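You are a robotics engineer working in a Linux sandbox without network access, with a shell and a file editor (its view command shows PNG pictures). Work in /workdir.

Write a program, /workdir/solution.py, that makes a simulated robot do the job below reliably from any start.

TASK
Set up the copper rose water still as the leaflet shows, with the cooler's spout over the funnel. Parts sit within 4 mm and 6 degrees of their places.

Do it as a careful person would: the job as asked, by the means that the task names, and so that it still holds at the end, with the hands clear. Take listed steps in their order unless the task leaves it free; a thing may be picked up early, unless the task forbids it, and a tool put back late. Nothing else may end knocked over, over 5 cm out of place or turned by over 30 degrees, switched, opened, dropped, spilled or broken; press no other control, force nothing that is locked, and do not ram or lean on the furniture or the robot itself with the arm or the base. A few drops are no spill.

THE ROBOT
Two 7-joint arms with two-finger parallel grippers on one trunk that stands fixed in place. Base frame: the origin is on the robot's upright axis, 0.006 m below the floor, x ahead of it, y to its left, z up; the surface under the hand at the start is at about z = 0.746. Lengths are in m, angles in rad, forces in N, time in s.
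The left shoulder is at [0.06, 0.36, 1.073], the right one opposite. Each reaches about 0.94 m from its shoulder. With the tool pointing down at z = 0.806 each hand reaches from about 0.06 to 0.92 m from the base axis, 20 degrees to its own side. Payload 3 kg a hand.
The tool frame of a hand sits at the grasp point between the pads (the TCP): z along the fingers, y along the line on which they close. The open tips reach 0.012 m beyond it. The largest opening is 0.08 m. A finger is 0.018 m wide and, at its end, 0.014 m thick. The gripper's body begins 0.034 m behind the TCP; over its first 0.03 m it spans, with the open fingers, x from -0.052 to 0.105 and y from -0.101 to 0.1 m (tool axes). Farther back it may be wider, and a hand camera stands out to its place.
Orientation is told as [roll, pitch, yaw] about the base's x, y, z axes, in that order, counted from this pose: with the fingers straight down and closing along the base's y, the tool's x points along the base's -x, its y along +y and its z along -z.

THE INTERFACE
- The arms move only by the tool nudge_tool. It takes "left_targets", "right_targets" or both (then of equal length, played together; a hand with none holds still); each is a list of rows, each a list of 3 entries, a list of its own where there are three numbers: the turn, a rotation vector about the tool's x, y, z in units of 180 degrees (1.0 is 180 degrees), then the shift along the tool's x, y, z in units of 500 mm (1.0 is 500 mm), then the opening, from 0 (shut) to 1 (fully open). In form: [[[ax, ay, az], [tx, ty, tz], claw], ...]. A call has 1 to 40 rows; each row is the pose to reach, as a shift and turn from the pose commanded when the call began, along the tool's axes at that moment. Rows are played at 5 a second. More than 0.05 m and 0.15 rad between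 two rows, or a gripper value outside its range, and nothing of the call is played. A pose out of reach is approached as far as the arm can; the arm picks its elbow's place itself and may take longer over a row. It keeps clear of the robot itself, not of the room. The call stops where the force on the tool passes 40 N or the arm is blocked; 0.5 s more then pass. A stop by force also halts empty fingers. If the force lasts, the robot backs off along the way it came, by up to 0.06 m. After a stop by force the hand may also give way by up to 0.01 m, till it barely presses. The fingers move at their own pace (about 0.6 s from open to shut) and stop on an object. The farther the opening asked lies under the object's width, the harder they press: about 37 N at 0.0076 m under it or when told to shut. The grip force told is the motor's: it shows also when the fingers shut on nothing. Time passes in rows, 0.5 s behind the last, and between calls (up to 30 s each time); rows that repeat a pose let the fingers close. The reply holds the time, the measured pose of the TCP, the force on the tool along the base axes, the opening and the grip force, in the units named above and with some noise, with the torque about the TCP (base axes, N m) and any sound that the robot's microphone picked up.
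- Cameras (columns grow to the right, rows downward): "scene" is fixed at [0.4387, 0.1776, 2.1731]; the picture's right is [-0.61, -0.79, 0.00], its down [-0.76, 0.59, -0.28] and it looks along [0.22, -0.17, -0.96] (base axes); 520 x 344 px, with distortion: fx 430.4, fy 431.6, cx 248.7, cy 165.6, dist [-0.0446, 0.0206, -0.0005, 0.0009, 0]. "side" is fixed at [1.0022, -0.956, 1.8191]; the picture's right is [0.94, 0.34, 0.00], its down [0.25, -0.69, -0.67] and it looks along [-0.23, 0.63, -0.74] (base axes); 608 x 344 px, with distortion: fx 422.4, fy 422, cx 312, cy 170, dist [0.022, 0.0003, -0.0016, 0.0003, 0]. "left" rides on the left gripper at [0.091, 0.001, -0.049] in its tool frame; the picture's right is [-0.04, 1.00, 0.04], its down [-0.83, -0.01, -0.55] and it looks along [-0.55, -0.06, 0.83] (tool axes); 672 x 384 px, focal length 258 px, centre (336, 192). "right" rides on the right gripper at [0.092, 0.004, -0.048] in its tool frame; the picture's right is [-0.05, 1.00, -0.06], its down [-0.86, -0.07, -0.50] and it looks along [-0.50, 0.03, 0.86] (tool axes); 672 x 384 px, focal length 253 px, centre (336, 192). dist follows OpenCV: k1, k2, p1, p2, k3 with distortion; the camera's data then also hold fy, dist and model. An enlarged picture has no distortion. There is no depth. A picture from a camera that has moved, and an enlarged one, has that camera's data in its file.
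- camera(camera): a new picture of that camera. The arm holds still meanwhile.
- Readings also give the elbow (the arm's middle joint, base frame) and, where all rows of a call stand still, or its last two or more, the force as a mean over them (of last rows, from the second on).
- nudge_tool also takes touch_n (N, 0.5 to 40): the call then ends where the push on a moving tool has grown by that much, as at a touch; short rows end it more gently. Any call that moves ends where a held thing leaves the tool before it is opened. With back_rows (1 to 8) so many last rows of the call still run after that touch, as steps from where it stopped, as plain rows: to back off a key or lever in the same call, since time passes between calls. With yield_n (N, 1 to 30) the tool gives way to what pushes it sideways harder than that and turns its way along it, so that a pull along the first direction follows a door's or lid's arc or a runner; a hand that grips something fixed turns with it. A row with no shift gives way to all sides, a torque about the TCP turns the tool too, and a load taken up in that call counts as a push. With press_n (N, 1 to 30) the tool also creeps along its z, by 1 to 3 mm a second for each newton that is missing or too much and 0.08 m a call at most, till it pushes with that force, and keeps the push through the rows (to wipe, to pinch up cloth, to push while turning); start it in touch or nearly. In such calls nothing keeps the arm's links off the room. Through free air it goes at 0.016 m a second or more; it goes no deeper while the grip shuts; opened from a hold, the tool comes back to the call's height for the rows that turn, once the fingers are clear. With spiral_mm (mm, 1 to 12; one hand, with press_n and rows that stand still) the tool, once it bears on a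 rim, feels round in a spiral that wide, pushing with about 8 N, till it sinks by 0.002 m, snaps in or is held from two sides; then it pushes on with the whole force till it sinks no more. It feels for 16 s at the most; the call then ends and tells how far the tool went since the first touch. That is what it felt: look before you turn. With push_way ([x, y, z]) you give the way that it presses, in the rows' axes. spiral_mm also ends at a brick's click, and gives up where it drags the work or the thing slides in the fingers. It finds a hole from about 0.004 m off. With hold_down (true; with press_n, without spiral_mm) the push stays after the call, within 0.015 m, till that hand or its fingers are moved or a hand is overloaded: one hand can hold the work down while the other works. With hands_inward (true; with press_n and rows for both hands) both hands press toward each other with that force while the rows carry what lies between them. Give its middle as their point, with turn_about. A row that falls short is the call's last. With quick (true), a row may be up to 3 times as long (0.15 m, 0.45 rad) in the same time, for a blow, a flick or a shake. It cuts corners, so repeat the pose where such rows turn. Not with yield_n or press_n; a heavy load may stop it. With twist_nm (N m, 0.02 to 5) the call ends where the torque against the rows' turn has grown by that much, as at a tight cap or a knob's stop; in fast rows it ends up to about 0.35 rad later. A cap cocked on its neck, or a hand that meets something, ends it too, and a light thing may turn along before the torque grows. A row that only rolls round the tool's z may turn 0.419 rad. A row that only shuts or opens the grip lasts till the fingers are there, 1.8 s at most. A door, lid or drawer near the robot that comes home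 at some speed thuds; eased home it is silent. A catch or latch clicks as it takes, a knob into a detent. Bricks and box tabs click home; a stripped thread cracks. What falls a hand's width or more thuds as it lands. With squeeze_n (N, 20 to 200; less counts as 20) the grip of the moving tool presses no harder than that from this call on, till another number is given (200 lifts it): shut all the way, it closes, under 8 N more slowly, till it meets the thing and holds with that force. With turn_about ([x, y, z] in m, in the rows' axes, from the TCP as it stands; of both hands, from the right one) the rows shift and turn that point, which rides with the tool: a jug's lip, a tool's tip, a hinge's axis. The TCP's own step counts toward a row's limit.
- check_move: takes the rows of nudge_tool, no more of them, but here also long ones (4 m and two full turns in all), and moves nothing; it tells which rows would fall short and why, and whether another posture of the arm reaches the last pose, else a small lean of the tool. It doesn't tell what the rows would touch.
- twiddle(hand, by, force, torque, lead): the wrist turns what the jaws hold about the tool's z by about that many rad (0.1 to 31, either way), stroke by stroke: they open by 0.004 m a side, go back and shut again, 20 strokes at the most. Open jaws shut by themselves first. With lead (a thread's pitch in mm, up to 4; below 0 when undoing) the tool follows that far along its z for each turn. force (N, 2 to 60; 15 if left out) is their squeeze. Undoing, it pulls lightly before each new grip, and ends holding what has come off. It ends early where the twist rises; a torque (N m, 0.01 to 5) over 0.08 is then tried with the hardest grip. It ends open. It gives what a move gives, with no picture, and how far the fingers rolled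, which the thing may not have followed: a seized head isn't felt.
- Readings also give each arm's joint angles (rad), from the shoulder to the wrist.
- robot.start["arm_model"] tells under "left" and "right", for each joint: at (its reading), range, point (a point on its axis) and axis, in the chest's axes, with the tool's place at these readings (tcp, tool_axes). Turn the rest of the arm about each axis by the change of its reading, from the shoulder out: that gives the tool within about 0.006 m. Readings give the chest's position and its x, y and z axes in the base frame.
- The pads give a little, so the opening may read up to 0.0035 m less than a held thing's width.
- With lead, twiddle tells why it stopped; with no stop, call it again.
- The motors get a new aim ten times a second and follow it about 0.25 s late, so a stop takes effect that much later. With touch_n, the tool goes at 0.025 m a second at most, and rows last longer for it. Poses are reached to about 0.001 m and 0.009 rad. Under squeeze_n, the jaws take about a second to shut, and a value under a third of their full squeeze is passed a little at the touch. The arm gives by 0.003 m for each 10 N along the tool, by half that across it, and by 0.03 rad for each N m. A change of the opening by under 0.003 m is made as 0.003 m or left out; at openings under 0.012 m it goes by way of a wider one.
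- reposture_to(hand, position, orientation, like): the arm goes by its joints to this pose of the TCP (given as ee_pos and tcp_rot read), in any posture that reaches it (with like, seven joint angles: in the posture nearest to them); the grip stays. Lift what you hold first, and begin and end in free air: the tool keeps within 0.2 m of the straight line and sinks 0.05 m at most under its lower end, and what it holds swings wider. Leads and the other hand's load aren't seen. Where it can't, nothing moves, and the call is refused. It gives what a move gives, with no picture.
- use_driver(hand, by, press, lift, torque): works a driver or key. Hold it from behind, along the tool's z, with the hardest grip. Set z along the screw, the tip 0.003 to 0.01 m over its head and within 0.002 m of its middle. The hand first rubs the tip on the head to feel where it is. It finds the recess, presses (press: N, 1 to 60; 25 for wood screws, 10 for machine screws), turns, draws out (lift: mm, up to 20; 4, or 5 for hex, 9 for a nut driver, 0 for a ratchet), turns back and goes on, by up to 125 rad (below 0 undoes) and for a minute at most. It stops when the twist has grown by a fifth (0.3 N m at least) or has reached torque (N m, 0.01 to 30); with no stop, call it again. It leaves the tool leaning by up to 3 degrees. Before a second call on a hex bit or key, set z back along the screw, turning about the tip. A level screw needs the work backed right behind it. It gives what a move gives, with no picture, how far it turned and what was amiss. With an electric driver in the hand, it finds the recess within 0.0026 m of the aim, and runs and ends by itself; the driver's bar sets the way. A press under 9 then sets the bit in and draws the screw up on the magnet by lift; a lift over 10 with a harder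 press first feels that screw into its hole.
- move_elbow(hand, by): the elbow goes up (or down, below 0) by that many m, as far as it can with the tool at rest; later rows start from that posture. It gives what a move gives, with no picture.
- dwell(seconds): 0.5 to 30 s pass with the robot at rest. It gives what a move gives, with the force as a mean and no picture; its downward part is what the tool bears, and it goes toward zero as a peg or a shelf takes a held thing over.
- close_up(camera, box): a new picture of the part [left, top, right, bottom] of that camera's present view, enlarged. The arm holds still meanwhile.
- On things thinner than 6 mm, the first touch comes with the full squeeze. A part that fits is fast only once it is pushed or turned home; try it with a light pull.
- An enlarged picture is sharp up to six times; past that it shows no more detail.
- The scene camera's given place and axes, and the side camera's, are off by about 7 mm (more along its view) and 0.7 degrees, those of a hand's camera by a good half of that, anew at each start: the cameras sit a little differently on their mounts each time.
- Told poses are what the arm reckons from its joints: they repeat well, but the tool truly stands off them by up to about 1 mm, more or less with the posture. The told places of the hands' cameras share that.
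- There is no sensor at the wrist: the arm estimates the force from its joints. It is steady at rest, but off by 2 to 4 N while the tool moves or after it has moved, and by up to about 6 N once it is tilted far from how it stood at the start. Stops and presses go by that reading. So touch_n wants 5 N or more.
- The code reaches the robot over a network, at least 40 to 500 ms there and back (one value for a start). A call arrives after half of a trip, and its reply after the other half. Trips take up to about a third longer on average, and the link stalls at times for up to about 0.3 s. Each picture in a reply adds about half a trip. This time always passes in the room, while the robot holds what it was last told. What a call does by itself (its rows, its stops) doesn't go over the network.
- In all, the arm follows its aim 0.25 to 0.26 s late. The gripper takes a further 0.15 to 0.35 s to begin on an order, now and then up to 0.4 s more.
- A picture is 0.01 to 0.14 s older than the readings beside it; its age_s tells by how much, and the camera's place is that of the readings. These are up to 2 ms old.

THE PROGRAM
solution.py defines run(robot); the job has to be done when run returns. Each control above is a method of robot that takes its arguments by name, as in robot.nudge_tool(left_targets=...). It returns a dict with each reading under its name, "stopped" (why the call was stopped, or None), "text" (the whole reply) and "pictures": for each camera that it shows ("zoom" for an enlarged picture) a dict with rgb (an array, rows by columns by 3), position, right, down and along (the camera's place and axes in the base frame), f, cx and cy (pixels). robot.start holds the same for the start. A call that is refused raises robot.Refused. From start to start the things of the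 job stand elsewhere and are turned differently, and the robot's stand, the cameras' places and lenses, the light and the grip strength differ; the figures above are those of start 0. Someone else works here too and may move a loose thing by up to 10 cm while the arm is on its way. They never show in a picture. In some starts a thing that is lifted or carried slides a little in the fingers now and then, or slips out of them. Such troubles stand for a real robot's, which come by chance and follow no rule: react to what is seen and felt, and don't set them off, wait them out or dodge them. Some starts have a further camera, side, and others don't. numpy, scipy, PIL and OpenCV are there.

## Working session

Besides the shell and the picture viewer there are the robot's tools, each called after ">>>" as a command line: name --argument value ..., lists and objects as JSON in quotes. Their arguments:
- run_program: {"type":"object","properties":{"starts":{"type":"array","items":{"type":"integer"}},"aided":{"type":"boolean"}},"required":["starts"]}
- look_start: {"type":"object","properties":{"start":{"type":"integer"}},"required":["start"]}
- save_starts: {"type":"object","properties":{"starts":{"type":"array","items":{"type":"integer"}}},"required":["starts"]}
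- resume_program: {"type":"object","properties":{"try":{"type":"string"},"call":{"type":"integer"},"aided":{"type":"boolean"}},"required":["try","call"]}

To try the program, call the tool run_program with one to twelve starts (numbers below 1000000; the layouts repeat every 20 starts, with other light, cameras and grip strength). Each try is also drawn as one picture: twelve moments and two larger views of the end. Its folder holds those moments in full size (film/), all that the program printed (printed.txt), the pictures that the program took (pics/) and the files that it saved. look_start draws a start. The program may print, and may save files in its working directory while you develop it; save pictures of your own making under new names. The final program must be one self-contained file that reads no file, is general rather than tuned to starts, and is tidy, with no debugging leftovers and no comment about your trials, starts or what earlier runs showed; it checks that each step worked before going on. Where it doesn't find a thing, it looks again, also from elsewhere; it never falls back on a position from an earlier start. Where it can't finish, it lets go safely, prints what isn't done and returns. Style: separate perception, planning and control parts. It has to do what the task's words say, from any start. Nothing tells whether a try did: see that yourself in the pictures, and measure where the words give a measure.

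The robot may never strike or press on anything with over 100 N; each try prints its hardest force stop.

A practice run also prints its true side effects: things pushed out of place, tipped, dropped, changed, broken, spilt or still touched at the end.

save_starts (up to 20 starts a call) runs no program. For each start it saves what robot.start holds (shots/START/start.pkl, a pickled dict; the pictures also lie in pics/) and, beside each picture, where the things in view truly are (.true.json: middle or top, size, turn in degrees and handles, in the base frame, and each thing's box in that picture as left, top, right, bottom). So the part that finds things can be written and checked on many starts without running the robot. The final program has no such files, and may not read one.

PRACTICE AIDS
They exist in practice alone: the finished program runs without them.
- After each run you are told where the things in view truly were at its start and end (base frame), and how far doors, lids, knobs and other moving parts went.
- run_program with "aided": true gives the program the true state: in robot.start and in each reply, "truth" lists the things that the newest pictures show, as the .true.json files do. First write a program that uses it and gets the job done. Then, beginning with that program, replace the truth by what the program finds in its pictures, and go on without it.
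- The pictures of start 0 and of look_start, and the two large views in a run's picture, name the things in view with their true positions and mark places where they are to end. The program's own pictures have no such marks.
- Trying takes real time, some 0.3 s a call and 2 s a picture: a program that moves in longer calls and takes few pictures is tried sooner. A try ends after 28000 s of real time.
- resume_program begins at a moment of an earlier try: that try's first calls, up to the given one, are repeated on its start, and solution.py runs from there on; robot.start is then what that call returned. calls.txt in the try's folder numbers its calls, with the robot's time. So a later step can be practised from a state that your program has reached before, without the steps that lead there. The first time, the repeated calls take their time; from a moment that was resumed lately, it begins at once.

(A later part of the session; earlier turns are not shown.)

```bash
cd /workdir && cat src/45_calib.py src/50_scene.py src/60_plan.py
```

```text
# ======================================================================================
# Perception: how a hand's camera truly sits
# ======================================================================================


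def fingertip_view(pictures):
    """A blend of pictures from one hand, in which only its own fingers stay sharp."""
    return View({**pictures[0], "rgb": np.median([picture["rgb"] for picture in pictures], 0)})


def rough_mount(view, fingertips):
    """The shift of the camera that puts the fingertips where the picture shows them."""
    across = np.arange(-10, 11) * MM
    shifts = grid(across, across, 2.4 * across) @ view.pose[:3, :3].T
    (seen, _), = ranked([view], [fingertips], shifts, MM)
    return frame((fingertips.origin - seen.origin) @ view.pose[:3, :3])


def fit_mount(board_views, board, finger_view, fingertips, rough):
    """The correction to the told camera pose, the board, and the share of edges found."""
    def fit(start):
        def unpack(values):
            pose = displaced(start.pose, values[:3], values[3] * UP)
            return displaced(rough, values[5:8], values[8:]), Body(BOARD, pose, start.scale + values[4])

        def model(values, view):
            mount, body = unpack(values)
            return fingertips if view is finger_view else body, view.told @ mount

        spread = [0.01, 0.01, 0.01, 0.05, 0.03] + [0.001] * 3 + [0.007] * 3
        values, _, quality = fit_edges([*board_views, finger_view], model, spread, 10 * MM)
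        return *unpack(values), quality

    return max((fit(Body(BOARD, displaced(board.pose, rise * UP), board.scale * growth))
                for rise in (-8 * MM, 0, 8 * MM) for growth in (0.98, 1.02)),
               key=lambda result: result[2])
# ======================================================================================
# Perception: where everything is
# ======================================================================================


@dataclass
class Scene:
    """The bodies on the table by name, and which of the parts are in place."""
    bodies: dict = field(default_factory=dict)
    installed: list = field(default_factory=list)
    scale: float = 1.0
    level: float = 0.0

    FOUND = 0.33
    FIXTURES = ("table", "walls", "leaflet")

    def furnish(self, views, table, board):
        self.scale, self.level = board.scale, board.outer(BOARD.low)[2]
        table = table.at(displaced(table.pose, (self.level - table.origin[2]) * UP))
        self.bodies = {"table": table, "walls": Body(WALLS, table.pose), "board": board,
                       "leaflet": find_leaflet(views, table)}

    def without(self, *names):
        return [body for name, body in self.bodies.items() if name not in names]

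    def around(self, name):
        """The things that stand near enough to hide some of the named one."""
        return [other for other in self.without(name, *self.FIXTURES)
                if other.distance(self.bodies[name].middle) < 0.13]

    def standing(self, shape):
        return Body(shape, frame((0, 0, self.level - shape.low[2] * self.scale)), self.scale)

    def take_stock(self, views):
        """Finds the racks and all the parts that are not in place, from scratch."""
        survey = Survey(views, self.bodies["table"])
        self.bodies = {name: self.bodies[name]
                       for name in (*self.FIXTURES, "board", *self.installed)}
        wanted = {step.name: step.shape for step in STEPS
                  if step.name not in (*self.installed, *RACKED)}
        wanted["pipe rack"] = PIPE_RACK if "pipe" in self.installed else RACKED_PIPE
        wanted.update({"small parts rack": SMALL_PARTS_RACK, "leg rack": LEG_RACK})
        for name in sorted(wanted, key=lambda name: -np.prod(wanted[name].high - wanted[name].low)):
            self._find(survey, name, wanted[name])
        self._look_in_racks(views)

    def _find(self, survey, name, shape):
        body, score = survey.find(self.standing(shape), self.without("table", "walls"))
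        if score > self.FOUND:
            self.bodies[name] = body

    def _look_in_racks(self, views):
        if "pipe rack" in self.bodies:
            self.bodies["pipe rack"] = replace(self.bodies["pipe rack"], shape=PIPE_RACK)
        self._look_in_slots(views, "pipe rack", ["pipe"], PIPE, [(0, 0, 0)])
        self._look_in_slots(views, "leg rack", LEGS, LEG, LEG_SLOTS)
        for step in STEPS:
            if step.name in RACK_SLOTS:
                slots = np.array([(1, 1, 1), (-1, 1, 1)]) * RACK_SLOTS[step.name]
                self._look_in_slots(views, "small parts rack", [step.name], step.shape, slots)

    def _look_in_slots(self, views, rack_name, names, shape, slots):
        if rack_name not in self.bodies:
            return
        rack = self.bodies[rack_name]
        guesses = [replace(rack, shape=shape, pose=rack.pose @ frame(np.array(slot) * MM * rack.scale))
                   for slot in slots]
        found = [body for body, score in ranked(views, guesses, spread_over(6 * MM, MM), MM, [rack])
                 if score > self.FOUND]
        self.bodies.update(zip((name for name in names if name not in self.installed), found))

    def refine(self, name, views, pivot=None, tilt=0.01):
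        """Measures a thing anew in close views; tells the share of its outline that was found."""
        body, others = self.bodies[name], self.around(name)
        pivot = frame(body.middle if pivot is None else pivot)
        (guess, _), = ranked(views, [body], spread_over(8 * MM, MM), MM, others)
        turn = (tilt, tilt, 0.03 * bool(body.shape.period))
        self.bodies[name], quality = fit_body(views, guess, (2 * MM, 2 * MM, 2 * MM), turn, 3 * MM,
                                              others, pivot)
        return quality

    def mouths(self, step):
        """Where the step's part first meets each of its hosts."""
        return [self.bodies[joint.host].outer((joint.on_host + step.depth * UP) * MM)
                for joint in step.joints]

    def goal(self, step):
        """The pose in which the step's part belongs, going by where its hosts are."""
        on_hosts = np.array([self.bodies[joint.host].outer(np.array(joint.on_host) * MM)
                             for joint in step.joints])
        on_part = np.array([joint.on_part for joint in step.joints]) * MM * self.scale
        yaw = yaw_of(self.bodies["board"].pose)
        if len(step.joints) > 1:
            there, here = ((points - points.mean(0)) @ [1, 1j, 0] for points in (on_hosts, on_part))
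            yaw = np.angle(there @ here.conj())
        return frame(on_hosts.mean(0), yaw) @ frame(-on_part.mean(0))

    def finished(self):
        """The scene as it will be with every part in its place."""
        scene = replace(self, bodies=dict(self.bodies))
        for step in STEPS:
            scene.bodies[step.name] = Body(step.shape, scene.goal(step), self.scale)
        return scene

    def moved(self, names, motion):
        """The named bodies after a common motion."""
        return {name: self.bodies[name].at(motion @ self.bodies[name].pose) for name in names}
# ======================================================================================
# Planning: grips and ways
# ======================================================================================

PAD_MIDDLE = 3 * MM


def openings(hold, scale):
    """The jaws' opening to come to the part, on it, and to let it go."""
    width = hold.width * MM * scale
    if hold.from_inside:
        width -= 2 * FINGERTIP_THICKNESS
        return width - 16 * MM, width, width - hold.play * MM
    return min(width + 18 * MM, FULL_OPENING), width, width + hold.play * MM


def raised(poses, height):
    poses = poses.copy()
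    poses[..., 2, 3] += height
    return poses


def likenesses(shape):
    """Turns about the shape's axis after which it looks the same."""
    return np.array([frame(yaw=yaw) for yaw in np.arange(0, 6.28, shape.period or 10 * DEG)])


@dataclass(frozen=True)
class Transfer:
    """One hand takes a step's part to a spot or, with no spot, to its place."""
    step: Step
    side: str
    hold: Hold
    grip: np.ndarray  # the tool's pose in the part's frame
    spot: np.ndarray
    cost: float
    sliding: tuple = ()  # the things that slide along over the table, if nothing is lifted


def cheapest(transfers):
    return min(transfers, key=lambda transfer: transfer.cost)


class Planner:
    PITCHES = np.arange(-42, 55, 6) * DEG
    USUAL_COST = 4.0
    ROOM = 0.02
    EASY_REACH = 0.927
    LONGEST_SLIDE = 0.041

    def __init__(self, scene, linkages):
        self.scene, self.linkages = scene, linkages

    def gaps(self, side, poses, width, obstacles, load=None):
        """For each obstacle and tool pose, how far the arm and its load stay clear."""
        balls = hand_balls(width)
        if load is not None:
            points = load.outer(load.shape.filling)
            balls = np.vstack([balls, np.insert(points, 3, 4 * MM, axis=1)])
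        forearm, radii = self.linkages[side].forearm_balls(poses)
        centres = np.einsum("nij,kj->nki", poses[:, :3, :3], balls[:, :3]) + poses[:, None, :3, 3]
        centres, radii = np.hstack([centres, forearm]), np.hstack([balls[:, 3], radii])
        other_arm = [Body(PARKED_ARM, frame(parking(other))) for other in SIDES if other != side]
        gaps = []
        for body in (*obstacles, *other_arm):
            gap = norm(centres - body.middle) - norm(body.corners[0] - body.middle)
            near = gap - radii < 2 * self.ROOM
            gap[near] = body.distance(centres[near])
            gaps.append((gap - radii).min(1))
        return np.array(gaps)

    def costs(self, side, poses, width, obstacles, rise):
        """How awkward it is to come straight down to each tool pose; inf if impossible."""
        linkage = self.linkages[side]
        reach = np.minimum(linkage.spare_reach(poses), linkage.spare_reach(raised(poses, rise)))
        turn = linkage.spare_turn(poses)
        costs = np.where((reach > 0) & (turn > 0),
                         ramp(reach, 0.03, 0) ** 2 + 0.5 * ramp(turn, 0.3, 0), np.inf)
        for height in (0, 0.03):
            possible = np.isfinite(costs)
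            gaps = self.gaps(side, raised(poses[possible], height), width, obstacles)
            costs[possible] += np.where(gaps > 0, 1.5 * ramp(gaps, self.ROOM, 0) ** 2, np.inf).sum(0)
        return costs

    def _grips(self, hold):
        """Tool poses in the part's frame for each pitch (rows) and place (columns)."""
        pitch = self.PITCHES[:, None]
        x, y, yaw = np.transpose(hold.places * np.array([MM * self.scene.scale] * 2 + [DEG]))
        z = (hold.lowest * self.scene.scale + 9 * np.cos(pitch) + 9 * abs(np.sin(pitch))) * MM
        values = np.stack(np.broadcast_arrays(x, y, z, 0, pitch, yaw), -1)
        grips = tool_poses(values.reshape(-1, 6)) @ frame(-PAD_MIDDLE * UP)
        return grips.reshape(len(pitch), -1, 4, 4)

    def _grip_costs(self, side, step, hold, grips, pose, placing=False):
        """The cost of each grip on the part when it is at the pose."""
        wide, _, released = openings(hold, self.scene.scale)
        pose = raised(pose, placing * step.fall * MM)
        obstacles = [*self.scene.without(step.name), Body(step.shape, pose, self.scene.scale)]
        tools = pose @ grips.reshape(-1, 4, 4)
        costs = self.costs(side, tools, released if placing else wide, obstacles,
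                           step.depth * MM + 0.01 if placing else 0.05)
        lean = np.arccos(np.clip(-tools[:, 2, 2], -1, 1)) / (30 * DEG)
        camera_low = tools[:, 2, 0] < 0
        costs += hold.cost / 2 + lean ** 2 * np.where(camera_low, 1.0, 0.5)
        return costs.reshape(grips.shape[:-2])

    def _best_move(self, step, start, spot=None):
        """The best transfer of the part from a pose to a spot, else to its place."""
        end = self.scene.goal(step) if spot is None else spot
        turns = likenesses(step.shape) if step.shape.period else [np.eye(4)]
        moves = []
        for hold, side in itertools.product(step.holds, SIDES):
            grips = self._grips(hold)
            leaving = np.min([self._grip_costs(side, step, hold, grips, end @ turn, spot is None)
                              for turn in turns], 0)
            costs = self._grip_costs(side, step, hold, grips, start)
            costs += leaving if step.shape.period else leaving.min(1, keepdims=True)
            grip = grips.reshape(-1, 4, 4)[costs.argmin()]
            moves.append(Transfer(step, side, hold, grip, spot, costs.min()))
        return cheapest(moves)

    def _move_or_regrip(self, step):
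        start = self.scene.bodies[step.name].pose
        plans = [self._best_move(step, start)]
        if plans[0].cost > step.standing_cost + self.USUAL_COST:
            for spot in self.free_spots(step):
                move = self._best_move(step, start, spot)
                if np.isfinite(move.cost):
                    onward = step.standing_cost + self._best_move(step, spot).cost
                    plans.append(replace(move, cost=move.cost + onward))
        return cheapest(plans)

    def _cost_among(self, step, bodies):
        """What the step would cost if the things stood as given."""
        return Planner(replace(self.scene, bodies=bodies), self.linkages)._move_or_regrip(step).cost

    def _clearing_moves(self, step):
        """Transfers that take a neighbour out of the way."""
        bodies = self.scene.bodies
        for other in STEPS:
            if (other.name in bodies and other.name not in (step.name, *self.scene.installed, *RACKED)
                    and norm(bodies[other.name].origin - bodies[step.name].origin) < 0.2):
                onward = self._cost_among(step, {n: b for n, b in bodies.items() if n != other.name})
                for spot in self.free_spots(other, step.name) if np.isfinite(onward) else ():
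                    move = self._best_move(other, bodies[other.name].pose, spot)
                    yield replace(move, cost=move.cost + onward + other.standing_cost)

    def _slides(self, names):
        """Small motions over the table that keep the first named body clear of all the rest."""
        body = self.scene.bodies[names[0]]
        ends = body.outer(np.linspace(body.shape.low, body.shape.high, 5)[1:4] * [1, 0, 0])
        points = body.outer(grid(*np.linspace(body.shape.low, body.shape.high, 9).T))
        obstacles = self.scene.without("table", *names)
        for shift, yaw in itertools.product(spread_over(0.04, 0.01), np.arange(-24, 25, 6) * DEG):
            motion = frame(body.middle + shift, yaw) @ frame(-body.middle)
            length = norm(carry(motion, ends) - ends).max()
            if length < self.LONGEST_SLIDE and all(
                    other.distance(carry(motion, points)).min() > 0.012 for other in obstacles):
                yield motion, length

    def _rack_moves(self, step):
        """Slides of the pipe with its rack, after which the hand can lean the other way."""
        names, pipe = ("pipe rack", "pipe"), self.scene.bodies["pipe"]
        nearest = {}
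        for motion, _ in sorted(self._slides(names), key=lambda slide: -carry(slide[0], pipe.middle)[0]):
            nearest[round(yaw_of(motion), 3)] = motion
        for motion in nearest.values():
            onward = self._cost_among(step, {**self.scene.bodies, **self.scene.moved(names, motion)})
            move = self._best_move(step, pipe.pose, motion @ pipe.pose)
            yield replace(move, cost=move.cost + onward + self.USUAL_COST, sliding=names)

    def transfer(self, step):
        """The next move toward getting the step done."""
        plans = [self._move_or_regrip(step)]
        if np.isinf(plans[0].cost):
            plans += self._clearing_moves(step)
            plans += self._rack_moves(step) if step.name == "pipe" else ()
        return cheapest(plans)

    def board_move(self):
        """A slide of the board that brings its far seats within reach; None if there's no need."""
        shoulders = np.array([[linkage.shoulder] for linkage in self.linkages.values()])
        steps = [step for step in STEPS if step.name in self.scene.bodies]
        starts, seats = (np.array([scene.bodies[step.name].outer((step.holds[0].lowest + 10) * MM * UP)
                                   for step in steps]) for scene in (self.scene, self.scene.finished()))
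        able = (norm(starts - shoulders) < self.EASY_REACH) | [step.name not in RACKED for step in steps]
        able |= ~able.any(0)

        def farthest(motion):
            return np.where(able, norm(carry(motion, seats) - shoulders), np.inf).min(0).max()

        if farthest(np.eye(4)) < self.EASY_REACH:
            return None
        pose = self.scene.bodies["board"].pose
        slides = sorted(self._slides(["board"]), key=lambda slide: farthest(slide[0]) + 0.3 * slide[1])
        moves = (self._best_move(BOARD_STEP, pose, motion @ pose) for motion, _ in slides[:10])
        return next((replace(move, sliding=("board",)) for move in moves if np.isfinite(move.cost)), None)

    def free_spots(self, step, away_from=None):
        """Poses of the part standing on bare table where both hands reach."""
        table = self.scene.bodies["table"]
        places = table.outer(grid(np.arange(0.05, 0.25, 0.01), np.arange(-0.4, 0.4, 0.01), [0]))
        room = np.min([body.distance(places + 0.01 * UP)
                       for body in self.scene.without("table", step.name)], 0)
        merit = np.minimum(room, 0.09) - 0.15 * norm(places[:, :2] - [0.55, 0])
        merit[room < step.shape.high[0] + 0.015] = -np.inf
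        if away_from:
            merit[norm(places - self.scene.bodies[away_from].origin) < 0.22] = -np.inf
        spots = []
        while len(spots) < 3 and np.isfinite(merit.max()):
            spots.append(places[merit.argmax()])
            merit[norm(places - spots[-1]) < 0.08] = -np.inf
        yaws = np.arange(0, step.shape.period or 1, 70 * DEG)
        return [frame(spot, yaw) for spot in spots for yaw in yaws]

    def turn_to_place(self, side, step, hold, load, goal):
        """The turn of the held part, of those that look alike, that is best to place it with."""
        turns = likenesses(step.shape)
        costs = self._grip_costs(side, step, hold, turns @ inverse(load.pose), goal, True)
        if np.isinf(costs.min()):
            raise Setback(f"the {step.name} can't be placed as it is held")
        return turns[costs.argmin()]

    def free_pose(self, side, pose, width, load=None):
        """The nearest tool pose, higher or closer in, at which the hand has room all round."""
        shifts = grid(-np.arange(0, 0.13, 0.03), [0], np.arange(0, 0.25, 0.015))
        poses = self.linkages[side].within_reach(
            np.array([displaced(pose, shift) for shift in sorted(shifts, key=norm)]))
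        room = self.gaps(side, poses, width, self.scene.without(), load).min(0)
        return poses[np.minimum(room, 0.7 * self.ROOM).argmax()]

    def way(self, side, start, goal, width, load=None):
        """Tool poses that lead from start to goal through free air."""
        linkage, obstacles = self.linkages[side], self.scene.without()
        ends = self.gaps(side, np.array([start, goal]), width, obstacles, load)
        first, last = linkage.values(start), linkage.values(goal)
        best, best_room = None, -np.inf
        for rise, draw in sorted(itertools.product((0, 0.03, 0.06, 0.1, 0.15, 0.2, 0.26),
                                                   (0, 0.08, 0.16, 0.24)), key=sum):
            values = np.linspace(first, last, 4)
            values[:, 2] = max(first[2], last[2]) + rise
            values[1:3, 0] = np.maximum(values[1:3, 0] - draw, np.minimum(values[1:3, 0], 0.5))
            poses = linkage.within_reach(linkage.line(start, *tool_poses(values), goal, step=0.03))
            spare = np.min([gap[:, None] + 0.25 * norm(poses[:, :3, 3] - end[:3, 3]) - 8 * MM
                            for gap, end in zip(ends.T, (start, goal))], 0)
            room = np.min(self.gaps(side, poses, width, obstacles, load) - np.minimum(spare, self.ROOM))
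            if room > best_room:
                best, best_room = poses, room
            if room > 0:
                break
        if best_room < -self.ROOM / 2:
            raise Setback(f"the {side} hand has no free way")
        return best
```

```bash
cd /workdir && cat src/70_arm.py src/80_job.py dev/tail.py dev/fits.py tools/*.py tools/st.sh dev/tr.py
```

```text
# ======================================================================================
# Control: one arm
# ======================================================================================


class Arm:
    """Moves one hand and takes pictures with its camera."""
    ROWS_PER_CALL = 24
    SETTLING_ROWS = 3

    def __init__(self, robot, side):
        self.robot, self.side = robot, side
        self.linkage = Linkage(side, robot.start)
        self.mount = np.eye(4)
        self.load = None  # the held body, in the tool's frame
        self.grip_width = None
        self._read(robot.start)
        self.aim, self.opening = self.pose, FULL_OPENING
        self._first_view = View(robot.start["pictures"][side])
        self._camera = inverse(self.pose) @ self._first_view.told

    def _read(self, reply):
        self.pose = tool_poses([*reply[f"{self.side}_ee_pos"], *reply[f"{self.side}_tcp_rot"]])[0]
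        self.width = reply[f"{self.side}_width"]
        self.force = np.array(reply[f"{self.side}_force"])

    @property
    def held(self):
        """The held body, in the base frame."""
        return self.load.at(self.pose @ self.load.pose)

    def _play(self, poses, **options):
        """Plays the tool poses in one call; tells whether the robot let it run to its end."""
        rows = [[(Rotation.from_matrix(change[:3, :3]).as_rotvec() / np.pi).tolist(),
                 (change[:3, 3] / 0.5).tolist(), float(self.opening / FULL_OPENING)]
                for change in inverse(self.aim) @ poses]
        reply = self.robot.nudge_tool(**{f"{self.side}_targets": rows}, **options)
        self._read(reply)
        self.aim = self.pose if reply["stopped"] else poses[-1]
        return not reply["stopped"]

    def follow(self, poses, **guards):
        """Goes through the tool poses; tells whether it came to the last one unhindered."""
        poses = np.concatenate([poses, [poses[-1]] * self.SETTLING_ROWS])
        for part in np.array_split(poses, np.ceil(len(poses) / self.ROWS_PER_CALL)):
            if not self._play(part, **guards):
                return False
            miss, twist = difference(self.aim, self.pose)
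            if miss > 1.2 * MM or twist > 0.008:
                if guards:
                    self._play(self.linkage.line(self.aim, self.pose, self.pose, step=0.02))
                else:
                    self.aim = self.pose
            if miss > 4 * MM or twist > 0.03:
                return False
        return True

    def move(self, pose, step=0.02, **guards):
        """Goes straight to a tool pose; tells whether it came there unhindered."""
        return self.follow(self.linkage.line(self.aim, pose, step=step), **guards)

    def rise(self, height):
        top = self.linkage.within_reach(raised(self.aim[None], height))[0]
        if not self.move(top, 6 * MM):
            raise Setback(f"the {self.side} hand could not rise")

    def set_opening(self, opening):
        """Tells whether the jaws came to that opening."""
        self.opening = opening
        self.follow([self.aim] * 2)
        return abs(self.width - opening) < 1.2 * MM

    def _view(self, picture):
        screens = fingers(self.pose, self.width) + ([self.held] if self.load else [])
        return View(picture, self.mount, screens)

    def picture(self):
        return self.robot.camera(camera=self.side)["pictures"][self.side]

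    def look(self):
        return self._view(self.picture())

    def look_at(self, points, margin=8 * MM):
        """An enlarged view of the points."""
        lens = self._first_view
        points = np.reshape(points, (-1, 1, 3)) + margin * np.vstack([np.eye(3), -np.eye(3)])
        pixels = lens.project(points.reshape(-1, 3), self.pose @ self._camera @ self.mount)
        low, high = np.clip([pixels.min(0), pixels.max(0)], 0, lens.size)
        half = lens.size / 2 * max(*(high - low) / lens.size, 1 / 6)
        middle = np.clip((low + high) / 2, half, lens.size - half)
        box = np.round([*middle - half, *middle + half]).astype(int).tolist()
        return self._view(self.robot.close_up(camera=self.side, box=box)["pictures"]["zoom"])
# ======================================================================================
# Control: the job
# ======================================================================================

ROUGH_TABLE_HEIGHT = 0.742
# Tool x, y, pitch and yaw from which the left hand overlooks its half of the table.
LOOKOUTS = ((0.60, 0.32, 0, 0), (0.74, 0.36, 0.15, -1.57), (0.76, 0.26, 0.35, -3.0),
            (0.68, 0.12, 0, -1.3), (0.62, 0.08, 0, 0), (0.72, 0.12, 0, 1.2))


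def lookouts(side):
    sign = SIDES[side]
    return tool_poses([(x, sign * y - 0.06, 1.03, 0, pitch, sign * yaw)
                       for x, y, pitch, yaw in LOOKOUTS])


class Assembler:
    TOUCH = 7
    HOVER = 5 * MM
    SEEN = 0.4

    def __init__(self, robot):
        self.arms = {side: Arm(robot, side) for side in SIDES}
        self.scene = Scene()
        self.planner = Planner(self.scene, {side: arm.linkage for side, arm in self.arms.items()})

    # ---- moving about

    def travel(self, arm, pose):
        """Takes the hand through free air to the pose."""
        way = self.planner.way(arm.side, arm.aim, pose, max(arm.width, arm.opening), arm.load)
        if not arm.follow(way):
            raise Setback(f"the {arm.side} hand was stopped on its way")

    def travel_near(self, arm, pose):
        width = max(arm.width, arm.opening)
        self.travel(arm, self.planner.free_pose(arm.side, pose, width, arm.load))

    def park(self, arm):
        pose = tool_poses([*parking(arm.side), 0, 0, 0])[0]
        if difference(arm.pose, pose)[0] > 0.01:
            self.travel(arm, pose)

    def call_on(self, side):
        """The arm of that side, with the other one out of its way."""
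        for arm in self.arms.values():
            if arm.side != side:
                self.park(arm)
        return self.arms[side]

    def tour(self, side):
        """Takes a hand to each of its lookouts in turn."""
        arm = self.call_on(side)
        arm.opening = FULL_OPENING
        for pose in lookouts(side):
            self.travel_near(arm, pose)
            yield arm

    # ---- getting to know the table

    def get_acquainted(self):
        """Finds the table, the board and the parts, and how the cameras sit on the hands."""
        shots = {side: [(arm.picture(), arm.pose) for arm in self.tour(side)] for side in SIDES}

        def views():
            return [View(picture, self.arms[side].mount, fingers(tool, FULL_OPENING))
                    for side in SIDES for picture, tool in shots[side]]

        fingertips = {}
        for side, arm in self.arms.items():
            pictures, tools = zip(*shots[side])
            fingertips[side] = fingertip_view(pictures), Body(OPEN_FINGERTIPS, tools[0])
            arm.mount = rough_mount(*fingertips[side])
        rough_views = views()
        table, _ = find_table(rough_views, ROUGH_TABLE_HEIGHT)
        guess = Body(BOARD, frame((table.origin[2] + 0.021) * UP), 0.96)
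        guess, score = Survey(rough_views, table).find(guess, slack=5 * MM)
        boards = []
        for side in reversed(SIDES):
            close_views = [arm.look_at(guess.middle, 0.15) for arm in self.tour(side)]
            arm = self.arms[side]
            arm.mount, board, quality = fit_mount(close_views, guess, *fingertips[side], arm.mount)
            if quality < 0.6:
                raise Setback("the board was not found")
            boards.append(board)
        board = replace(boards[0], scale=np.mean([board.scale for board in boards]))
        true_views = views()
        self.scene.furnish(true_views, table, board)
        self.scene.take_stock(true_views)

    def look_around(self):
        self.scene.take_stock([arm.look() for side in SIDES for arm in self.tour(side)])

    # ---- taking a part

    def measure(self, name, views, **options):
        if self.scene.refine(name, views, **options) < self.SEEN:
            raise Setback(f"the {name} is not where it was")
        return self.scene.bodies[name]

    def grasp(self, arm, transfer):
        name, hold = transfer.step.name, transfer.hold
        arm.opening, width, _ = openings(hold, self.scene.scale)
        part, views = self.scene.bodies[name], []
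        self.travel_near(arm, raised(part.pose @ transfer.grip, 0.09))
        for height in (0.04, 0, 0):
            views.append(arm.look_at(part.corners))
            part = self.measure(name, views)
            target = raised(part.pose @ transfer.grip, height)
            if difference(arm.pose, target)[0] > 0.6 * MM and not arm.move(target, 5 * MM, touch_n=10):
                raise Setback(f"the hand met something on its way down to the {name}")
        arm.set_opening(width + 0.01 if hold.from_inside else 0.0)
        if abs(arm.width - width) > 5 * MM:
            raise Setback(f"the fingers missed the {name}")
        arm.load = self.scene.bodies.pop(name).at(inverse(arm.pose) @ part.pose)
        arm.grip_width = arm.width

    def measure_load(self, arm):
        view = arm.look_at(arm.held.outer(arm.load.shape.filling))
        view.screens = view.screens[:2]
        held, quality = fit_body([view], arm.held, (0.5 * MM, MM, 0.5 * MM), (0.02, 0.02, 0.02),
                                 2 * MM, pivot=arm.pose)
        arm.load = held.at(inverse(arm.pose) @ held.pose)
        if quality < 0.55 or abs(arm.width - arm.grip_width) > 3 * MM:
            raise Setback("slid")

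    # ---- placing a part

    def measure_hosts(self, arm, step, hover):
        """Looks at the part's seat past the load from two sides."""
        views = []
        back = -unit(hover[:3, 0] * (1 - UP))
        for aside in (-1, 1):
            self.travel_near(arm, displaced(hover, 0.04 * (back + aside * hover[:3, 1]) + 0.02 * UP))
            views.append(arm.look_at(self.scene.mouths(step), 0.05))
        for joint, mouth in zip(step.joints, self.scene.mouths(step)):
            self.measure(joint.host, views, pivot=mouth)

    def lower(self, arm, home, fall):
        """Lowers the hand to its home pose, or to the fall over it; tells whether it got there."""
        for push in (self.TOUCH, 2 * self.TOUCH):
            arm.move(raised(home, fall or -7 * MM), 2 * MM, touch_n=push)
            if arm.pose[2, 3] - home[2, 3] < fall + 2.5 * MM:
                return True
        return False

    def set_down(self, arm, transfer):
        step, in_place = transfer.step, transfer.spot is None
        goal = self.scene.goal(step) if in_place else transfer.spot
        depth, fall = np.array([step.depth, step.fall]) * MM * self.scene.scale * in_place
        for _ in range(3):
            self.measure_load(arm)
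            turn = self.planner.turn_to_place(arm.side, step, transfer.hold, arm.load, goal)
            if in_place:
                self.measure_hosts(arm, step, raised(goal @ turn @ inverse(arm.load.pose), depth + self.HOVER))
                goal = self.scene.goal(step)
            self.travel(arm, raised(goal @ turn @ inverse(arm.load.pose), depth + 2 * self.HOVER))
            self.measure_load(arm)
            home = goal @ turn @ inverse(arm.load.pose)
            arm.move(raised(home, depth + self.HOVER), 3 * MM)
            if self.lower(arm, home, fall):
                return
            print("retry", step.name)
            arm.move(raised(home, depth + 2 * self.HOVER), 4 * MM)
        raise Setback(f"the {step.name} does not go into its seat")

    def let_go(self, arm, transfer):
        name = transfer.step.name
        part, arm.load = arm.held, None
        self.scene.bodies[name] = part
        if not arm.set_opening(openings(transfer.hold, self.scene.scale)[2]):
            raise Setback("jammed")
        if transfer.spot is None:
            part = self.scene.bodies[name] = part.at(raised(part.pose, -transfer.step.fall * MM))
        views = [arm.look_at(part.corners)]
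        arm.rise(0.025)
        self.travel_near(arm, raised(arm.aim, 0.045))
        views.append(arm.look_at(part.corners))
        if transfer.sliding:
            turns = [part.at(part.pose @ frame(yaw=yaw * DEG)) for yaw in range(-14, 15)]
            self.scene.bodies[name] = ranked(views, turns, spread_over(8 * MM, 2 * MM), 2 * MM)[0][0]
        self.measure(name, views, tilt=0.03)

    def carry_out(self, transfer):
        arm, name = self.call_on(transfer.side), transfer.step.name
        self.grasp(arm, transfer)
        start = arm.held.pose
        if transfer.sliding:
            arm.follow(arm.linkage.line(arm.aim, transfer.spot @ inverse(arm.load.pose), step=2 * MM), touch_n=15)
            others = set(transfer.sliding) - {name}
            self.scene.bodies.update(self.scene.moved(others, arm.held.pose @ inverse(start)))
        else:
            arm.rise(0.04)
            self.set_down(arm, transfer)
        self.let_go(arm, transfer)

    def install(self, step):
        for _ in range(5):
            transfer = self.planner.transfer(step)
            if np.isinf(transfer.cost):
                raise Setback(f"no hand can bring the {step.name} to its place")
            try:
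                self.carry_out(transfer)
            except Setback as setback:
                print(setback)
                if self.arms[transfer.side].load or "where it was" not in str(setback):
                    raise
                self.look_around()
                if step.name not in self.scene.bodies:
                    raise
                continue
            if transfer.spot is None:
                self.scene.installed.append(step.name)
                return
        raise Setback("too many tries")


def run(robot):
    assembler = Assembler(robot)
    try:
        assembler.get_acquainted()
        slide = assembler.planner.board_move()
        if slide:
            assembler.carry_out(slide)
        for step in STEPS:
            assembler.install(step)
        for arm in assembler.arms.values():
            assembler.park(arm)
    except Setback as setback:
        print("Not done:", setback)


# ---------------- debug tail (dev only)
import time, pickle, os, traceback
np.set_printoptions(precision=1, suppress=True, linewidth=200)
_T0 = time.time(); _LOG = open('log.txt', 'w'); _N = [0]; _TRUTH = {}; _FITS = []; _CUR = ['start']
_SH = {id(v): k for k, v in list(globals().items()) if isinstance(v, Shape)}
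def log(*a): print(f'{time.time()-_T0:4.0f}', *a, file=_LOG, flush=True)
def _pb(b): return (_SH[id(b.shape)], b.pose, b.scale)
def _draw(view, b, others):
    im = view.rgb[..., ::-1].copy()
    _, px, _, o = view.trace(b, max(MM, 6 * view.pixel_size(b.middle)), others)
    for p, f in zip(px[view.shows(px)], o[view.shows(px)]): cv2.circle(im, tuple(np.round(p * 16).astype(int)), 13, (0, 255, 0) if f else (255, 255, 0), -1, cv2.LINE_AA, 4)
    return im
def _pv(v):
    if not hasattr(v, 'file'):
        _N[0] += 1; v.file = f'v{_N[0]:03d}.png'; os.makedirs('v', exist_ok=True); cv2.imwrite('v/' + v.file, v.rgb[..., ::-1], [cv2.IMWRITE_PNG_COMPRESSION, 1])
    return dict(file=v.file, pose=v.pose, told=v.told, focal=v.focal, centre=v.centre, screens=[_pb(s) for s in v.screens])
def _rv(a, b): return Rotation.from_matrix(b[:3, :3] @ a[:3, :3].T).as_rotvec() / DEG
def _keep(kind, name, views, a, b, others, **k):
    _FITS.append(dict(kind=kind, step=_CUR[0], name=name, views=[_pv(v) for v in views], a=_pb(a), b=_pb(b), others=[_pb(o) for o in others], **k)); return f'#{len(_FITS)-1}'
def wrapm(cls, name):
    def deco(f):
        old = getattr(cls, name); setattr(cls, name, lambda s, *a, **k: f(old, s, *a, **k))
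    return deco
@wrapm(Scene, 'refine')
def _(old, s, name, views, *a, **k):
    b0 = s.bodies[name]; q = old(s, name, views, *a, **k); b = s.bodies[name]
    log('  fit', _keep('fit', name, views, b0, b, s.around(name), q=q), name, len(views), f'q {q:.2f} d', (b.middle - b0.middle) * 1e3, 'at', b.middle * 1e3, 'tilt', b.pose[:2, 2] / DEG, f'yaw {yaw_of(b.pose)/DEG:.1f}'); return q
@wrapm(Scene, 'take_stock')
def _(old, s, views, *a, **k):
    _FITS.append(dict(kind='stock', views=[_pv(v) for v in views], bodies={n: _pb(b) for n, b in s.bodies.items()}, installed=list(s.installed), scale=s.scale, level=s.level))
    r = old(s, views, *a, **k); log('stock', f'#{len(_FITS)-1} scale {s.scale:.4f} level {s.level:.4f} missing', [t.name for t in STEPS if t.name not in s.bodies]); return r
@wrapm(Survey, 'find')
def _(old, s, body, *a, **k):
    r = old(s, body, *a, **k); log('   find', _SH[id(body.shape)], f'{r[1]:.2f}', r[0].middle * 1e3); return r
_fb = fit_body; _LAST = [None]
def fit_body(views, *a, **k):
    r = _fb(views, *a, **k); _LAST[0] = (views, r[1]); return r
@wrapm(Assembler, 'measure_load')
def _(old, s, arm, *a, **k):
    l0, h0 = arm.load, arm.held
    try: return old(s, arm, *a, **k)
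    finally:
        if arm.load:
            d = arm.load.pose @ inverse(l0.pose)
            log('  load', _keep('load', _CUR[0], _LAST[0][0], h0, arm.held, [], tool=arm.pose, q=_LAST[0][1]), f'q {_LAST[0][1]:.2f} d', d[:3, 3] * 1e3, 'rot', _rv(l0.pose, arm.load.pose), 'foot', (arm.held.origin - h0.origin) * 1e3, 'tilt', arm.held.pose[:2, 2] / DEG)
@wrapm(Assembler, 'carry_out')
def _(old, s, t, *a, **k):
    _CUR[0] = t.step.name
    log('==', t.step.name, t.side, f'hold {t.step.holds.index(t.hold) if t.hold in t.step.holds else 9} cost {t.cost:.1f}', 'pitch,yaw', s.arms[t.side].linkage.values(s.scene.bodies[t.step.name].pose @ t.grip)[4:] / DEG, '' if t.spot is None else f'SPOT {t.spot[:3,3]*1e3}', *t.sliding); return old(s, t, *a, **k)
@wrapm(Assembler, 'let_go')
def _(old, s, arm, t, *a, **k):
    step = t.step; g = s.scene.goal(step) if t.spot is None else t.spot; log('  RELEASE off', (arm.held.origin - g[:3, 3]) * 1e3, 'F', arm.force)
    try: return old(s, arm, t, *a, **k)
    finally:
        b = s.scene.bodies.get(step.name)
        if b: log('  RESULT', step.name, 'off', (b.origin - g[:3, 3]) * 1e3, f'tilt {tilt_of(b.pose)/DEG:.1f} yaw {wrap(yaw_of(b.pose)-yaw_of(g), step.shape.period or 1e-6)/DEG:.1f} q {_LAST[0][1]:.2f}')
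@wrapm(Setback, '__init__')
def _(old, s, *a): log('SETBACK', *a); old(s, *a)
class _Robot:
    def __init__(s, r): s.r = r; s.start = r.start; s.Refused = r.Refused; s.n = 0
    def __getattr__(s, name):
        def call(**k):
            s.n += 1; rep = getattr(s.r, name)(**k)
            if name == 'nudge_tool':
                h = 'left' if 'left_targets' in k else 'right'; g = {a: b for a, b in k.items() if 'targets' not in a}
                log(f'     mv c{s.n} t{rep["t"]:.0f} {h[0]} n{len(k[h+"_targets"])}', g or '', np.array(rep[h + '_ee_pos']) * 1e3, np.array(rep[h + '_tcp_rot']) / DEG, 'F', np.array(rep[h + '_force']), f'w {rep[h+"_width"]*1e3:.1f}', 'q', np.array(rep[h + '_joint angles']), ('STOP ' + rep['stopped'][:60]) if rep['stopped'] else '', *[f'{a}={b}' for a, b in rep.items() if 'sound' in a or 'hear' in a or 'micro' in a])
            if rep.get('truth'): _TRUTH[s.n] = rep['truth']
            return rep
        return call
_run = run
def run(robot):
    try: _run(_Robot(robot))
    finally: pickle.dump((_FITS, _TRUTH), open('fits.pkl', 'wb')); log('end')
from core import *
import os
def B_(t): return Body(globals()[t[0]],t[1],t[2])
def V_(run,d):
    v=View.__new__(View); v.rgb=np.ascontiguousarray(cv2.imread(f'{run}/v/{d["file"]}')[...,::-1]); v.size=np.array(v.rgb.shape[1::-1]); v.pose,v.told,v.focal,v.centre=d['pose'],d['told'],d['focal'],d['centre']; v.screens=tuple(map(B_,d['screens'])); v._responses={}; return v
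def rundir(r): return glob.glob(f'/workdir/runs/{r}')[0] if '_' in r else sorted(glob.glob(f'/workdir/runs/*_start{r}'))[-1]
def fits(run): return pickle.load(open(run+'/fits.pkl','rb'))
if __name__=='__main__':
    run=rundir(sys.argv[1]); F,_=fits(run); ims=[]
    for a in sys.argv[3:]:
        i,_,k=a.partition(':'); f=F[int(i)]
        for d in (f['views'] if not k else [f['views'][int(j)] for j in k.split(',')]):
            v=V_(run,d); ims.append(draw(v,[B_(f['b'])],[B_(o) for o in f['others']]) if 'b' in f else v.rgb[...,::-1].copy())
            cv2.putText(ims[-1],a,(5,20),0,.7,(255,0,255),2)
    c=int(sys.argv[2]); cv2.imwrite('/workdir/pics/m.png',mont(ims,c,min(1,2.2/c)))
import glob,sys
s='\n\n'.join(open(f).read() for f in sorted(glob.glob('/workdir/src/*.py')))
if len(sys.argv)>1: s+=''.join(open(f'/workdir/dev/{n}.py').read() for n in sys.argv[1:])
compile(s,'solution.py','exec'); open('/workdir/solution.py','w').write(s); print(len(s.splitlines()),'lines')
import glob
def F(n): return glob.glob(f'/workdir/src/{n}_*.py')[0] if str(n).isdigit() else '/workdir/'+n
def sub(n,a,b,count=1):
    s=open(F(n)).read(); assert s.count(a)>=1 and (count==0 or s.count(a)==count),(n,a,s.count(a)); open(F(n),'w').write(s.replace(a,b))
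def cut(n,a,b,new):
    """replace from the start of a up to (not including) b"""
    s=open(F(n)).read(); i=s.index(a); j=len(s) if b is None else s.index(b,i); open(F(n),'w').write(s[:i]+new+s[j:])
import sys, cv2, numpy as np
def mont(ims, cols, scale=1.0):
    h=max(i.shape[0] for i in ims); w=max(i.shape[1] for i in ims)
    rows=(len(ims)+cols-1)//cols
    out=np.zeros((rows*h,cols*w,3),np.uint8)
    for k,i in enumerate(ims):
        out[k//cols*h:k//cols*h+i.shape[0],k%cols*w:k%cols*w+i.shape[1]]=i
    if scale!=1: out=cv2.resize(out,None,fx=scale,fy=scale,interpolation=cv2.INTER_CUBIC if scale>1 else cv2.INTER_AREA)
    return out
if __name__=='__main__':
    cv2.imwrite(sys.argv[1],mont([cv2.imread(f) for f in sys.argv[4:]],int(sys.argv[2]),float(sys.argv[3])))
import sys,re; sys.path[:0]=['/workdir/dev','/workdir/tools']
from base import *; from mont import mont
L=[p for p in load(sys.argv[1]+'/log.pkl') if re.search(sys.argv[2],p['tag'])]
crop=(lambda i:i[::-1,::-1][:,120:552]) if len(sys.argv)>5 else (lambda i:i)
cv2.imwrite('/workdir/pics/m.png',mont([crop(p['rgb'])[...,::-1] for p in L],int(sys.argv[3]),float(sys.argv[4])))
#!/bin/bash
# summary of run $1
for d in $(ls -d /workdir/runs/$1_start* | sort -V); do echo "${d##*/}: $(grep -c 'RESULT' $d/log.txt) results, $(grep -c ' stock' $d/log.txt) surveys, $(tail -n1 $d/log.txt | cut -c1-12)"; grep -E 'SETBACK|NOTE' $d/log.txt | cut -c1-120; done
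from fits import *
run=rundir(sys.argv[1]); F,T=fits(run); last={}
lo,hi=(int(sys.argv[3]),int(sys.argv[4])) if len(sys.argv)>3 else (0,9999)
for n,t in T.items():
    cur=[(x['name'][-6:],x['centre'],x['tilt']) for x in (t['things'] if isinstance(t,dict) else t) if re.search(sys.argv[2],x['name'])]
    new=[c for c in cur if c not in last]; last=cur
    if new and lo<=n<=hi: print(n,*[f'{a} {np.round(np.array(b)*1e3).astype(int)} t{c}' for a,b,c in new],end=' | ')
print()
```

```bash
cd /workdir && cat dev/core.py; ls runs; free -m; nproc; ls shots | head -30; ls shots/0 shots/0/pics
```

```text
import sys,glob,pickle,re; sys.path[:0]=['/workdir/dev','/workdir/tools']
for _f in sorted(glob.glob('/workdir/src/*.py')): exec(compile(open(_f).read(),_f,'exec'))
from mont import mont
np.set_printoptions(precision=2,suppress=True,linewidth=170)
def load(path):
    L=pickle.load(open(path,'rb'))
    for p in L: p['rgb']=cv2.imdecode(p['rgb'],1)
    return L
def draw(view,bodies,others=(),k=1,im=None):
    im=cv2.resize(view.rgb[...,::-1],None,fx=k,fy=k,interpolation=cv2.INTER_CUBIC) if im is None else im
    for b in bodies:
        _,px,_,o=view.trace(b,max(MM,5*view.pixel_size(b.middle)/k),[x for x in others if x is not b])
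        for p,f in zip(px[view.shows(px)],o[view.shows(px)]): cv2.circle(im,tuple(np.round(((p+.5)*k-.5)*16).astype(int)),13,(0,255,0) if f else (255,255,0),-1,cv2.LINE_AA,4)
    return im
def fit_dims(make,d0,groups,reach=2*MM,sd=1.0,shift=(3e-3,)*3,turn=(.02,)*3):
    """groups: list of [views, pose]; each has its own free pose. d in mm."""
    d=np.array(d0,float); d0=d.copy(); n=len(d); X=np.zeros((len(groups),6)); sp=np.r_[shift,turn]+1e-9
    for tol in np.r_[np.geomspace(reach/2,.25*MM,7),.25*MM,.25*MM]:
        for it in range(2):
            S=make(d); Sd=[make(d+1e-4*e) for e in np.eye(n)]
            N=np.diag(np.r_[np.ones(n)/np.square(sd),np.tile(1/sp**2,len(groups))]); g=-N@np.r_[d-d0,X.ravel()]; Q=[]
            for gi,(views,pose,scale) in enumerate(groups):
                B=lambda x,S=S: Body(S,displaced(pose,x[:3],x[3:]),scale); b=B(X[gi])
                for v in views:
                    m=EdgeMatch(v,b,3*tol); step=np.clip(5*m.pixel,MM,4*MM); eye=b.inner(v.eye)
                    if not len(m.points): continue
                    allp=S.edges(eye,step)[0]; from scipy.spatial import cKDTree
                    J=np.zeros((len(m.points),len(g)))
                    for j,s in enumerate(Sd):
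                        q=s.edges(eye,step)[0]; dist,idx=cKDTree(q).query(m.points)
                        J[:,j]=np.where(dist<5e-6,np.sum((v.project(b.outer(q[idx]))-m.pixels)*m.normals,1)/1e-4,0)
                    for j in range(6): J[:,n+gi*6+j]=m.shift(B(X[gi]+1e-6*np.eye(6)[j]))/1e-6
                    gap,tr=m.nearest(np.zeros(len(J)),tol); w=tr*np.where(m.outline,1,.4)/max(tol/m.pixel,1)**2/2
                    N+=(J.T*w)@J; g+=J.T@(w*gap); Q.append(m.nearest(np.zeros(len(J)),.5*MM)[1][m.outline].mean())
            dx=np.linalg.solve(N,g); d+=dx[:n]; X+=dx[n:].reshape(-1,6)
    S=make(d)
    return d,np.sqrt(np.diag(np.linalg.inv(N)))[:n],[Body(S,displaced(p,x[:3],x[3:]),sc) for (_,p,sc),x in zip(groups,X)],np.array(Q)
import json
NAMES={'spirit burner':'BURNER','tripod leg':'LEG','tripod ring':'RING','copper boiler':'BOILER','sieve plate':'PLATE','copper column':'COLUMN','petal sieve':'PETALS','copper dome':'DOME','wooden pillar':'PILLAR','blue phial':'PHIAL','small funnel':'FUNNEL','copper cooler':'COOLER','cooling coil':'COIL','swan neck pipe':'PIPE'}
def true_body(t,s):
    S=globals()[NAMES[t['name']]]
    return Body(S,frame(t['centre'],t['yaw']*DEG)@frame(-(S.low+S.high)/2*s),s)
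def truths(st): return json.load(open(f'/workdir/shots/{st%20}/pics/000_side.true.json'))['things']
def survey_log(st): return load(f'/workdir/runs/{"007" if st<10 else "008"}_start{st}/log.pkl')
def mkview(p,M=np.eye(4)):
    pos,R,w,_=p['arms'][p['cam']]; T=frame(pos); T[:3,:3]=R
    return View(p,M,fingers(T,w))
002_start0
003_start0
004_start0
005_start0
006_start0
007_start0
007_start1
007_start2
007_start3
007_start4
007_start5
007_start6
007_start7
007_start8
007_start9
008_start10
008_start11
008_start12
008_start13
008_start14
008_start15
008_start16
008_start17
008_start18
008_start19
009_start0
010_start0
011_start0
012_start0
014_start10
015_start0
015_start1
015_start2
015_start3
016_start0
016_start1
016_start2
016_start3
016_start4
016_start5
               total        used        free      shared  buff/cache   available
Mem:            3984         338        3370          13         497        3645
Swap:              0           0           0
2
0
1
10
1018
11
12
13
14
15
16
17
18
19
2
20
3
35
38
4
5
6
7
8
9
shots/0:
pics
start.pkl

shots/0/pics:
000_left.json
000_left.png
000_left.true.json
000_right.json
000_right.png
000_right.true.json
000_scene.json
000_scene.png
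000_scene.true.json
000_side.json
000_side.png
000_side.true.json
```

View /workdir/start0/pics/000_side.png

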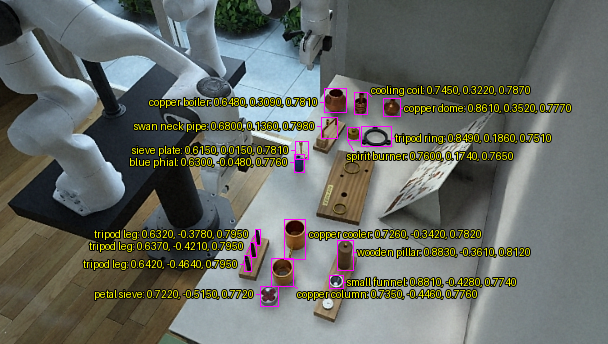

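```bash
cd /workdir && sed -i 's/last={}/last=[]/' dev/tr.py && bash tools/st.sh 016 && awk '/== first leg/,0' runs/016_start4/log.txt | cut -c1-190 && python dev/tr.py 4 leg
```

```text
016_start0: 0 results, 1 surveys,  268 end
 268 SETBACK the hand met something on its way down to the burner
016_start1: 7 results, 1 surveys,  662 end
 662 SETBACK slid
016_start2: 7 results, 1 surveys,  589 end
 589 SETBACK the hand met something on its way down to the column
016_start3: 0 results, 0 surveys,  236    find
016_start4: 1 results, 1 surveys,  355 end
 355 SETBACK the right hand was stopped on its way
016_start5: 0 results, 0 surveys,   88      mv
 313 == first leg right hold 0 cost 4.8 pitch,yaw [ 30.  -96.7] 
 316      mv c78 t192 r n24  [ 699.8 -231.6  907.3] [ 0.  27.2 31.8] F [ 0.7  0.  -1.1] w 29.1 q [ 0.4  0.8 -0.3  1.3  0.   1.5 -0.4] 
 320      mv c79 t198 r n24  [ 576.9 -400.4  908.3] [  0.   29.9 -96.4] F [-0.9  0.9  1. ] w 29.1 q [ 0.3  0.3 -0.6  2.3  0.9  0.9  0.9] 
 321   fit #8 first leg 1 q 0.94 d [0.1 1.  1.9] at [ 576.1 -397.3  790.3] tilt [-0.  -0.3] yaw 73.3
 323      mv c81 t202 r n13 {'touch_n': 10} [ 576.3 -399.4  860.3] [  0.   29.9 -96.4] F [-0.3 -0.9  0.9] w 29.1 q [ 0.3  0.4 -0.5  2.2  1.   0.9  0.8] 
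 324      mv c82 t203 r n2  [ 576.3 -399.4  860.3] [  0.   29.9 -96.4] F [-0.4 -0.9  1. ] w 29.1 q [ 0.3  0.4 -0.5  2.2  1.   0.9  0.8] 
 326   fit #9 first leg 2 q 0.93 d [ 0.1  0.1 -1. ] at [ 576.2 -397.2  789.3] tilt [-0.1 -0.7] yaw 73.3
 328      mv c84 t207 r n12 {'touch_n': 10} [ 576.  -399.5  819.2] [  0.3  30.3 -96.3] F [-1.8  0.   0.9] w 29.1 q [ 0.3  0.5 -0.5  2.2  1.1  0.9  0.7] 
 329      mv c85 t208 r n2  [ 576.  -399.5  819.2] [  0.3  30.3 -96.3] F [-1.9 -0.1  0.9] w 29.1 q [ 0.3  0.5 -0.5  2.2  1.1  0.9  0.7] 
 330   fit #10 first leg 3 q 0.92 d [-0.1 -0.2 -0.8] at [ 576.1 -397.3  788.5] tilt [-0.1 -0.9] yaw 73.3
 331      mv c87 t210 r n4 {'touch_n': 10} [ 575.9 -399.6  818.1] [  0.   31.  -96.4] F [-1.2  0.5  0.2] w 29.1 q [ 0.3  0.5 -0.5  2.2  1.1  0.9  0.7] 
 333      mv c88 t213 r n5  [ 575.8 -399.5  818.1] [  0.  31. -97.] F [-1.7 -0.3  1.1] w 10.8 q [ 0.3  0.5 -0.5  2.2  1.1  0.9  0.7] 
 336      mv c89 t216 r n10  [ 575.9 -399.8  858.2] [  0.   31.  -96.9] F [-1.5 -1.2 -0.5] w 10.5 q [ 0.3  0.4 -0.5  2.2  1.   0.9  0.7] 
 337   load #11 q 0.73 d [-0.1  0.6 -0.2] rot [0.  0.1 0.1] foot [ 0.5 -0.2  0.1] tilt [-0.1 -1. ]
 341      mv c91 t221 r n18  [ 650.8 -277.7  935.3] [ 0.2 30.7  2.9] F [-0.5 -0.1 -2.4] w 10.5 q [ 0.4  0.7 -0.3  1.5  0.2  1.6 -0. ] 
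 344      mv c92 t225 r n18  [ 741.7 -130.9  935.5] [  0.1  30.2 122.8] F [ 0.6  1.  -0.2] w 10.5 q [ 0.5  0.6 -0.1  1.5 -0.6  1.  -1.4] 
 348      mv c93 t230 r n18  [801.5 -33.2 875.2] [   0.1   30.1 -157.3] F [0.4 0.2 0.1] w 10.5 q [ 0.1  0.9  0.3  1.4 -0.6  0.4 -2.7] 
 352      mv c95 t233 r n13  [ 862.4 -107.3  860.3] [   0.1   30.1 -157.3] F [-0.4 -0.6  1.2] w 10.5 q [ 0.   1.1  0.4  1.2 -0.6  0.4 -3. ] 
 353   fit #12 board 2 q 0.87 d [ 0.1  0.  -0.5] at [ 826.3 -117.9  752.6] tilt [-0. -0.] yaw -97.1
 355      mv c97 t236 r n8  [885.1 -54.8 849.5] [   0.3   30.3 -157.3] F [-1.4 -0.9  5.3] w 10.5 q [ 0.1  1.3  0.4  0.8 -0.5  0.6 -3. ] 
 355 SETBACK the right hand was stopped on its way
 355 end
1 od leg [ 600 -315  789] t0 od leg [ 588 -357  789] t0 od leg [ 575 -399  789] t0 | 88 od leg [ 576 -399  789] t0 | 89 od leg [ 576 -399  814] t0 | 91 od leg [ 650 -278  891] t0 | 92 od leg [ 742 -132  892] t1 | 93 od leg [802 -33 831] t1 | 95 od leg [ 863 -108  816] t1 | 97 od leg [885 -55 806] t2 | 
```

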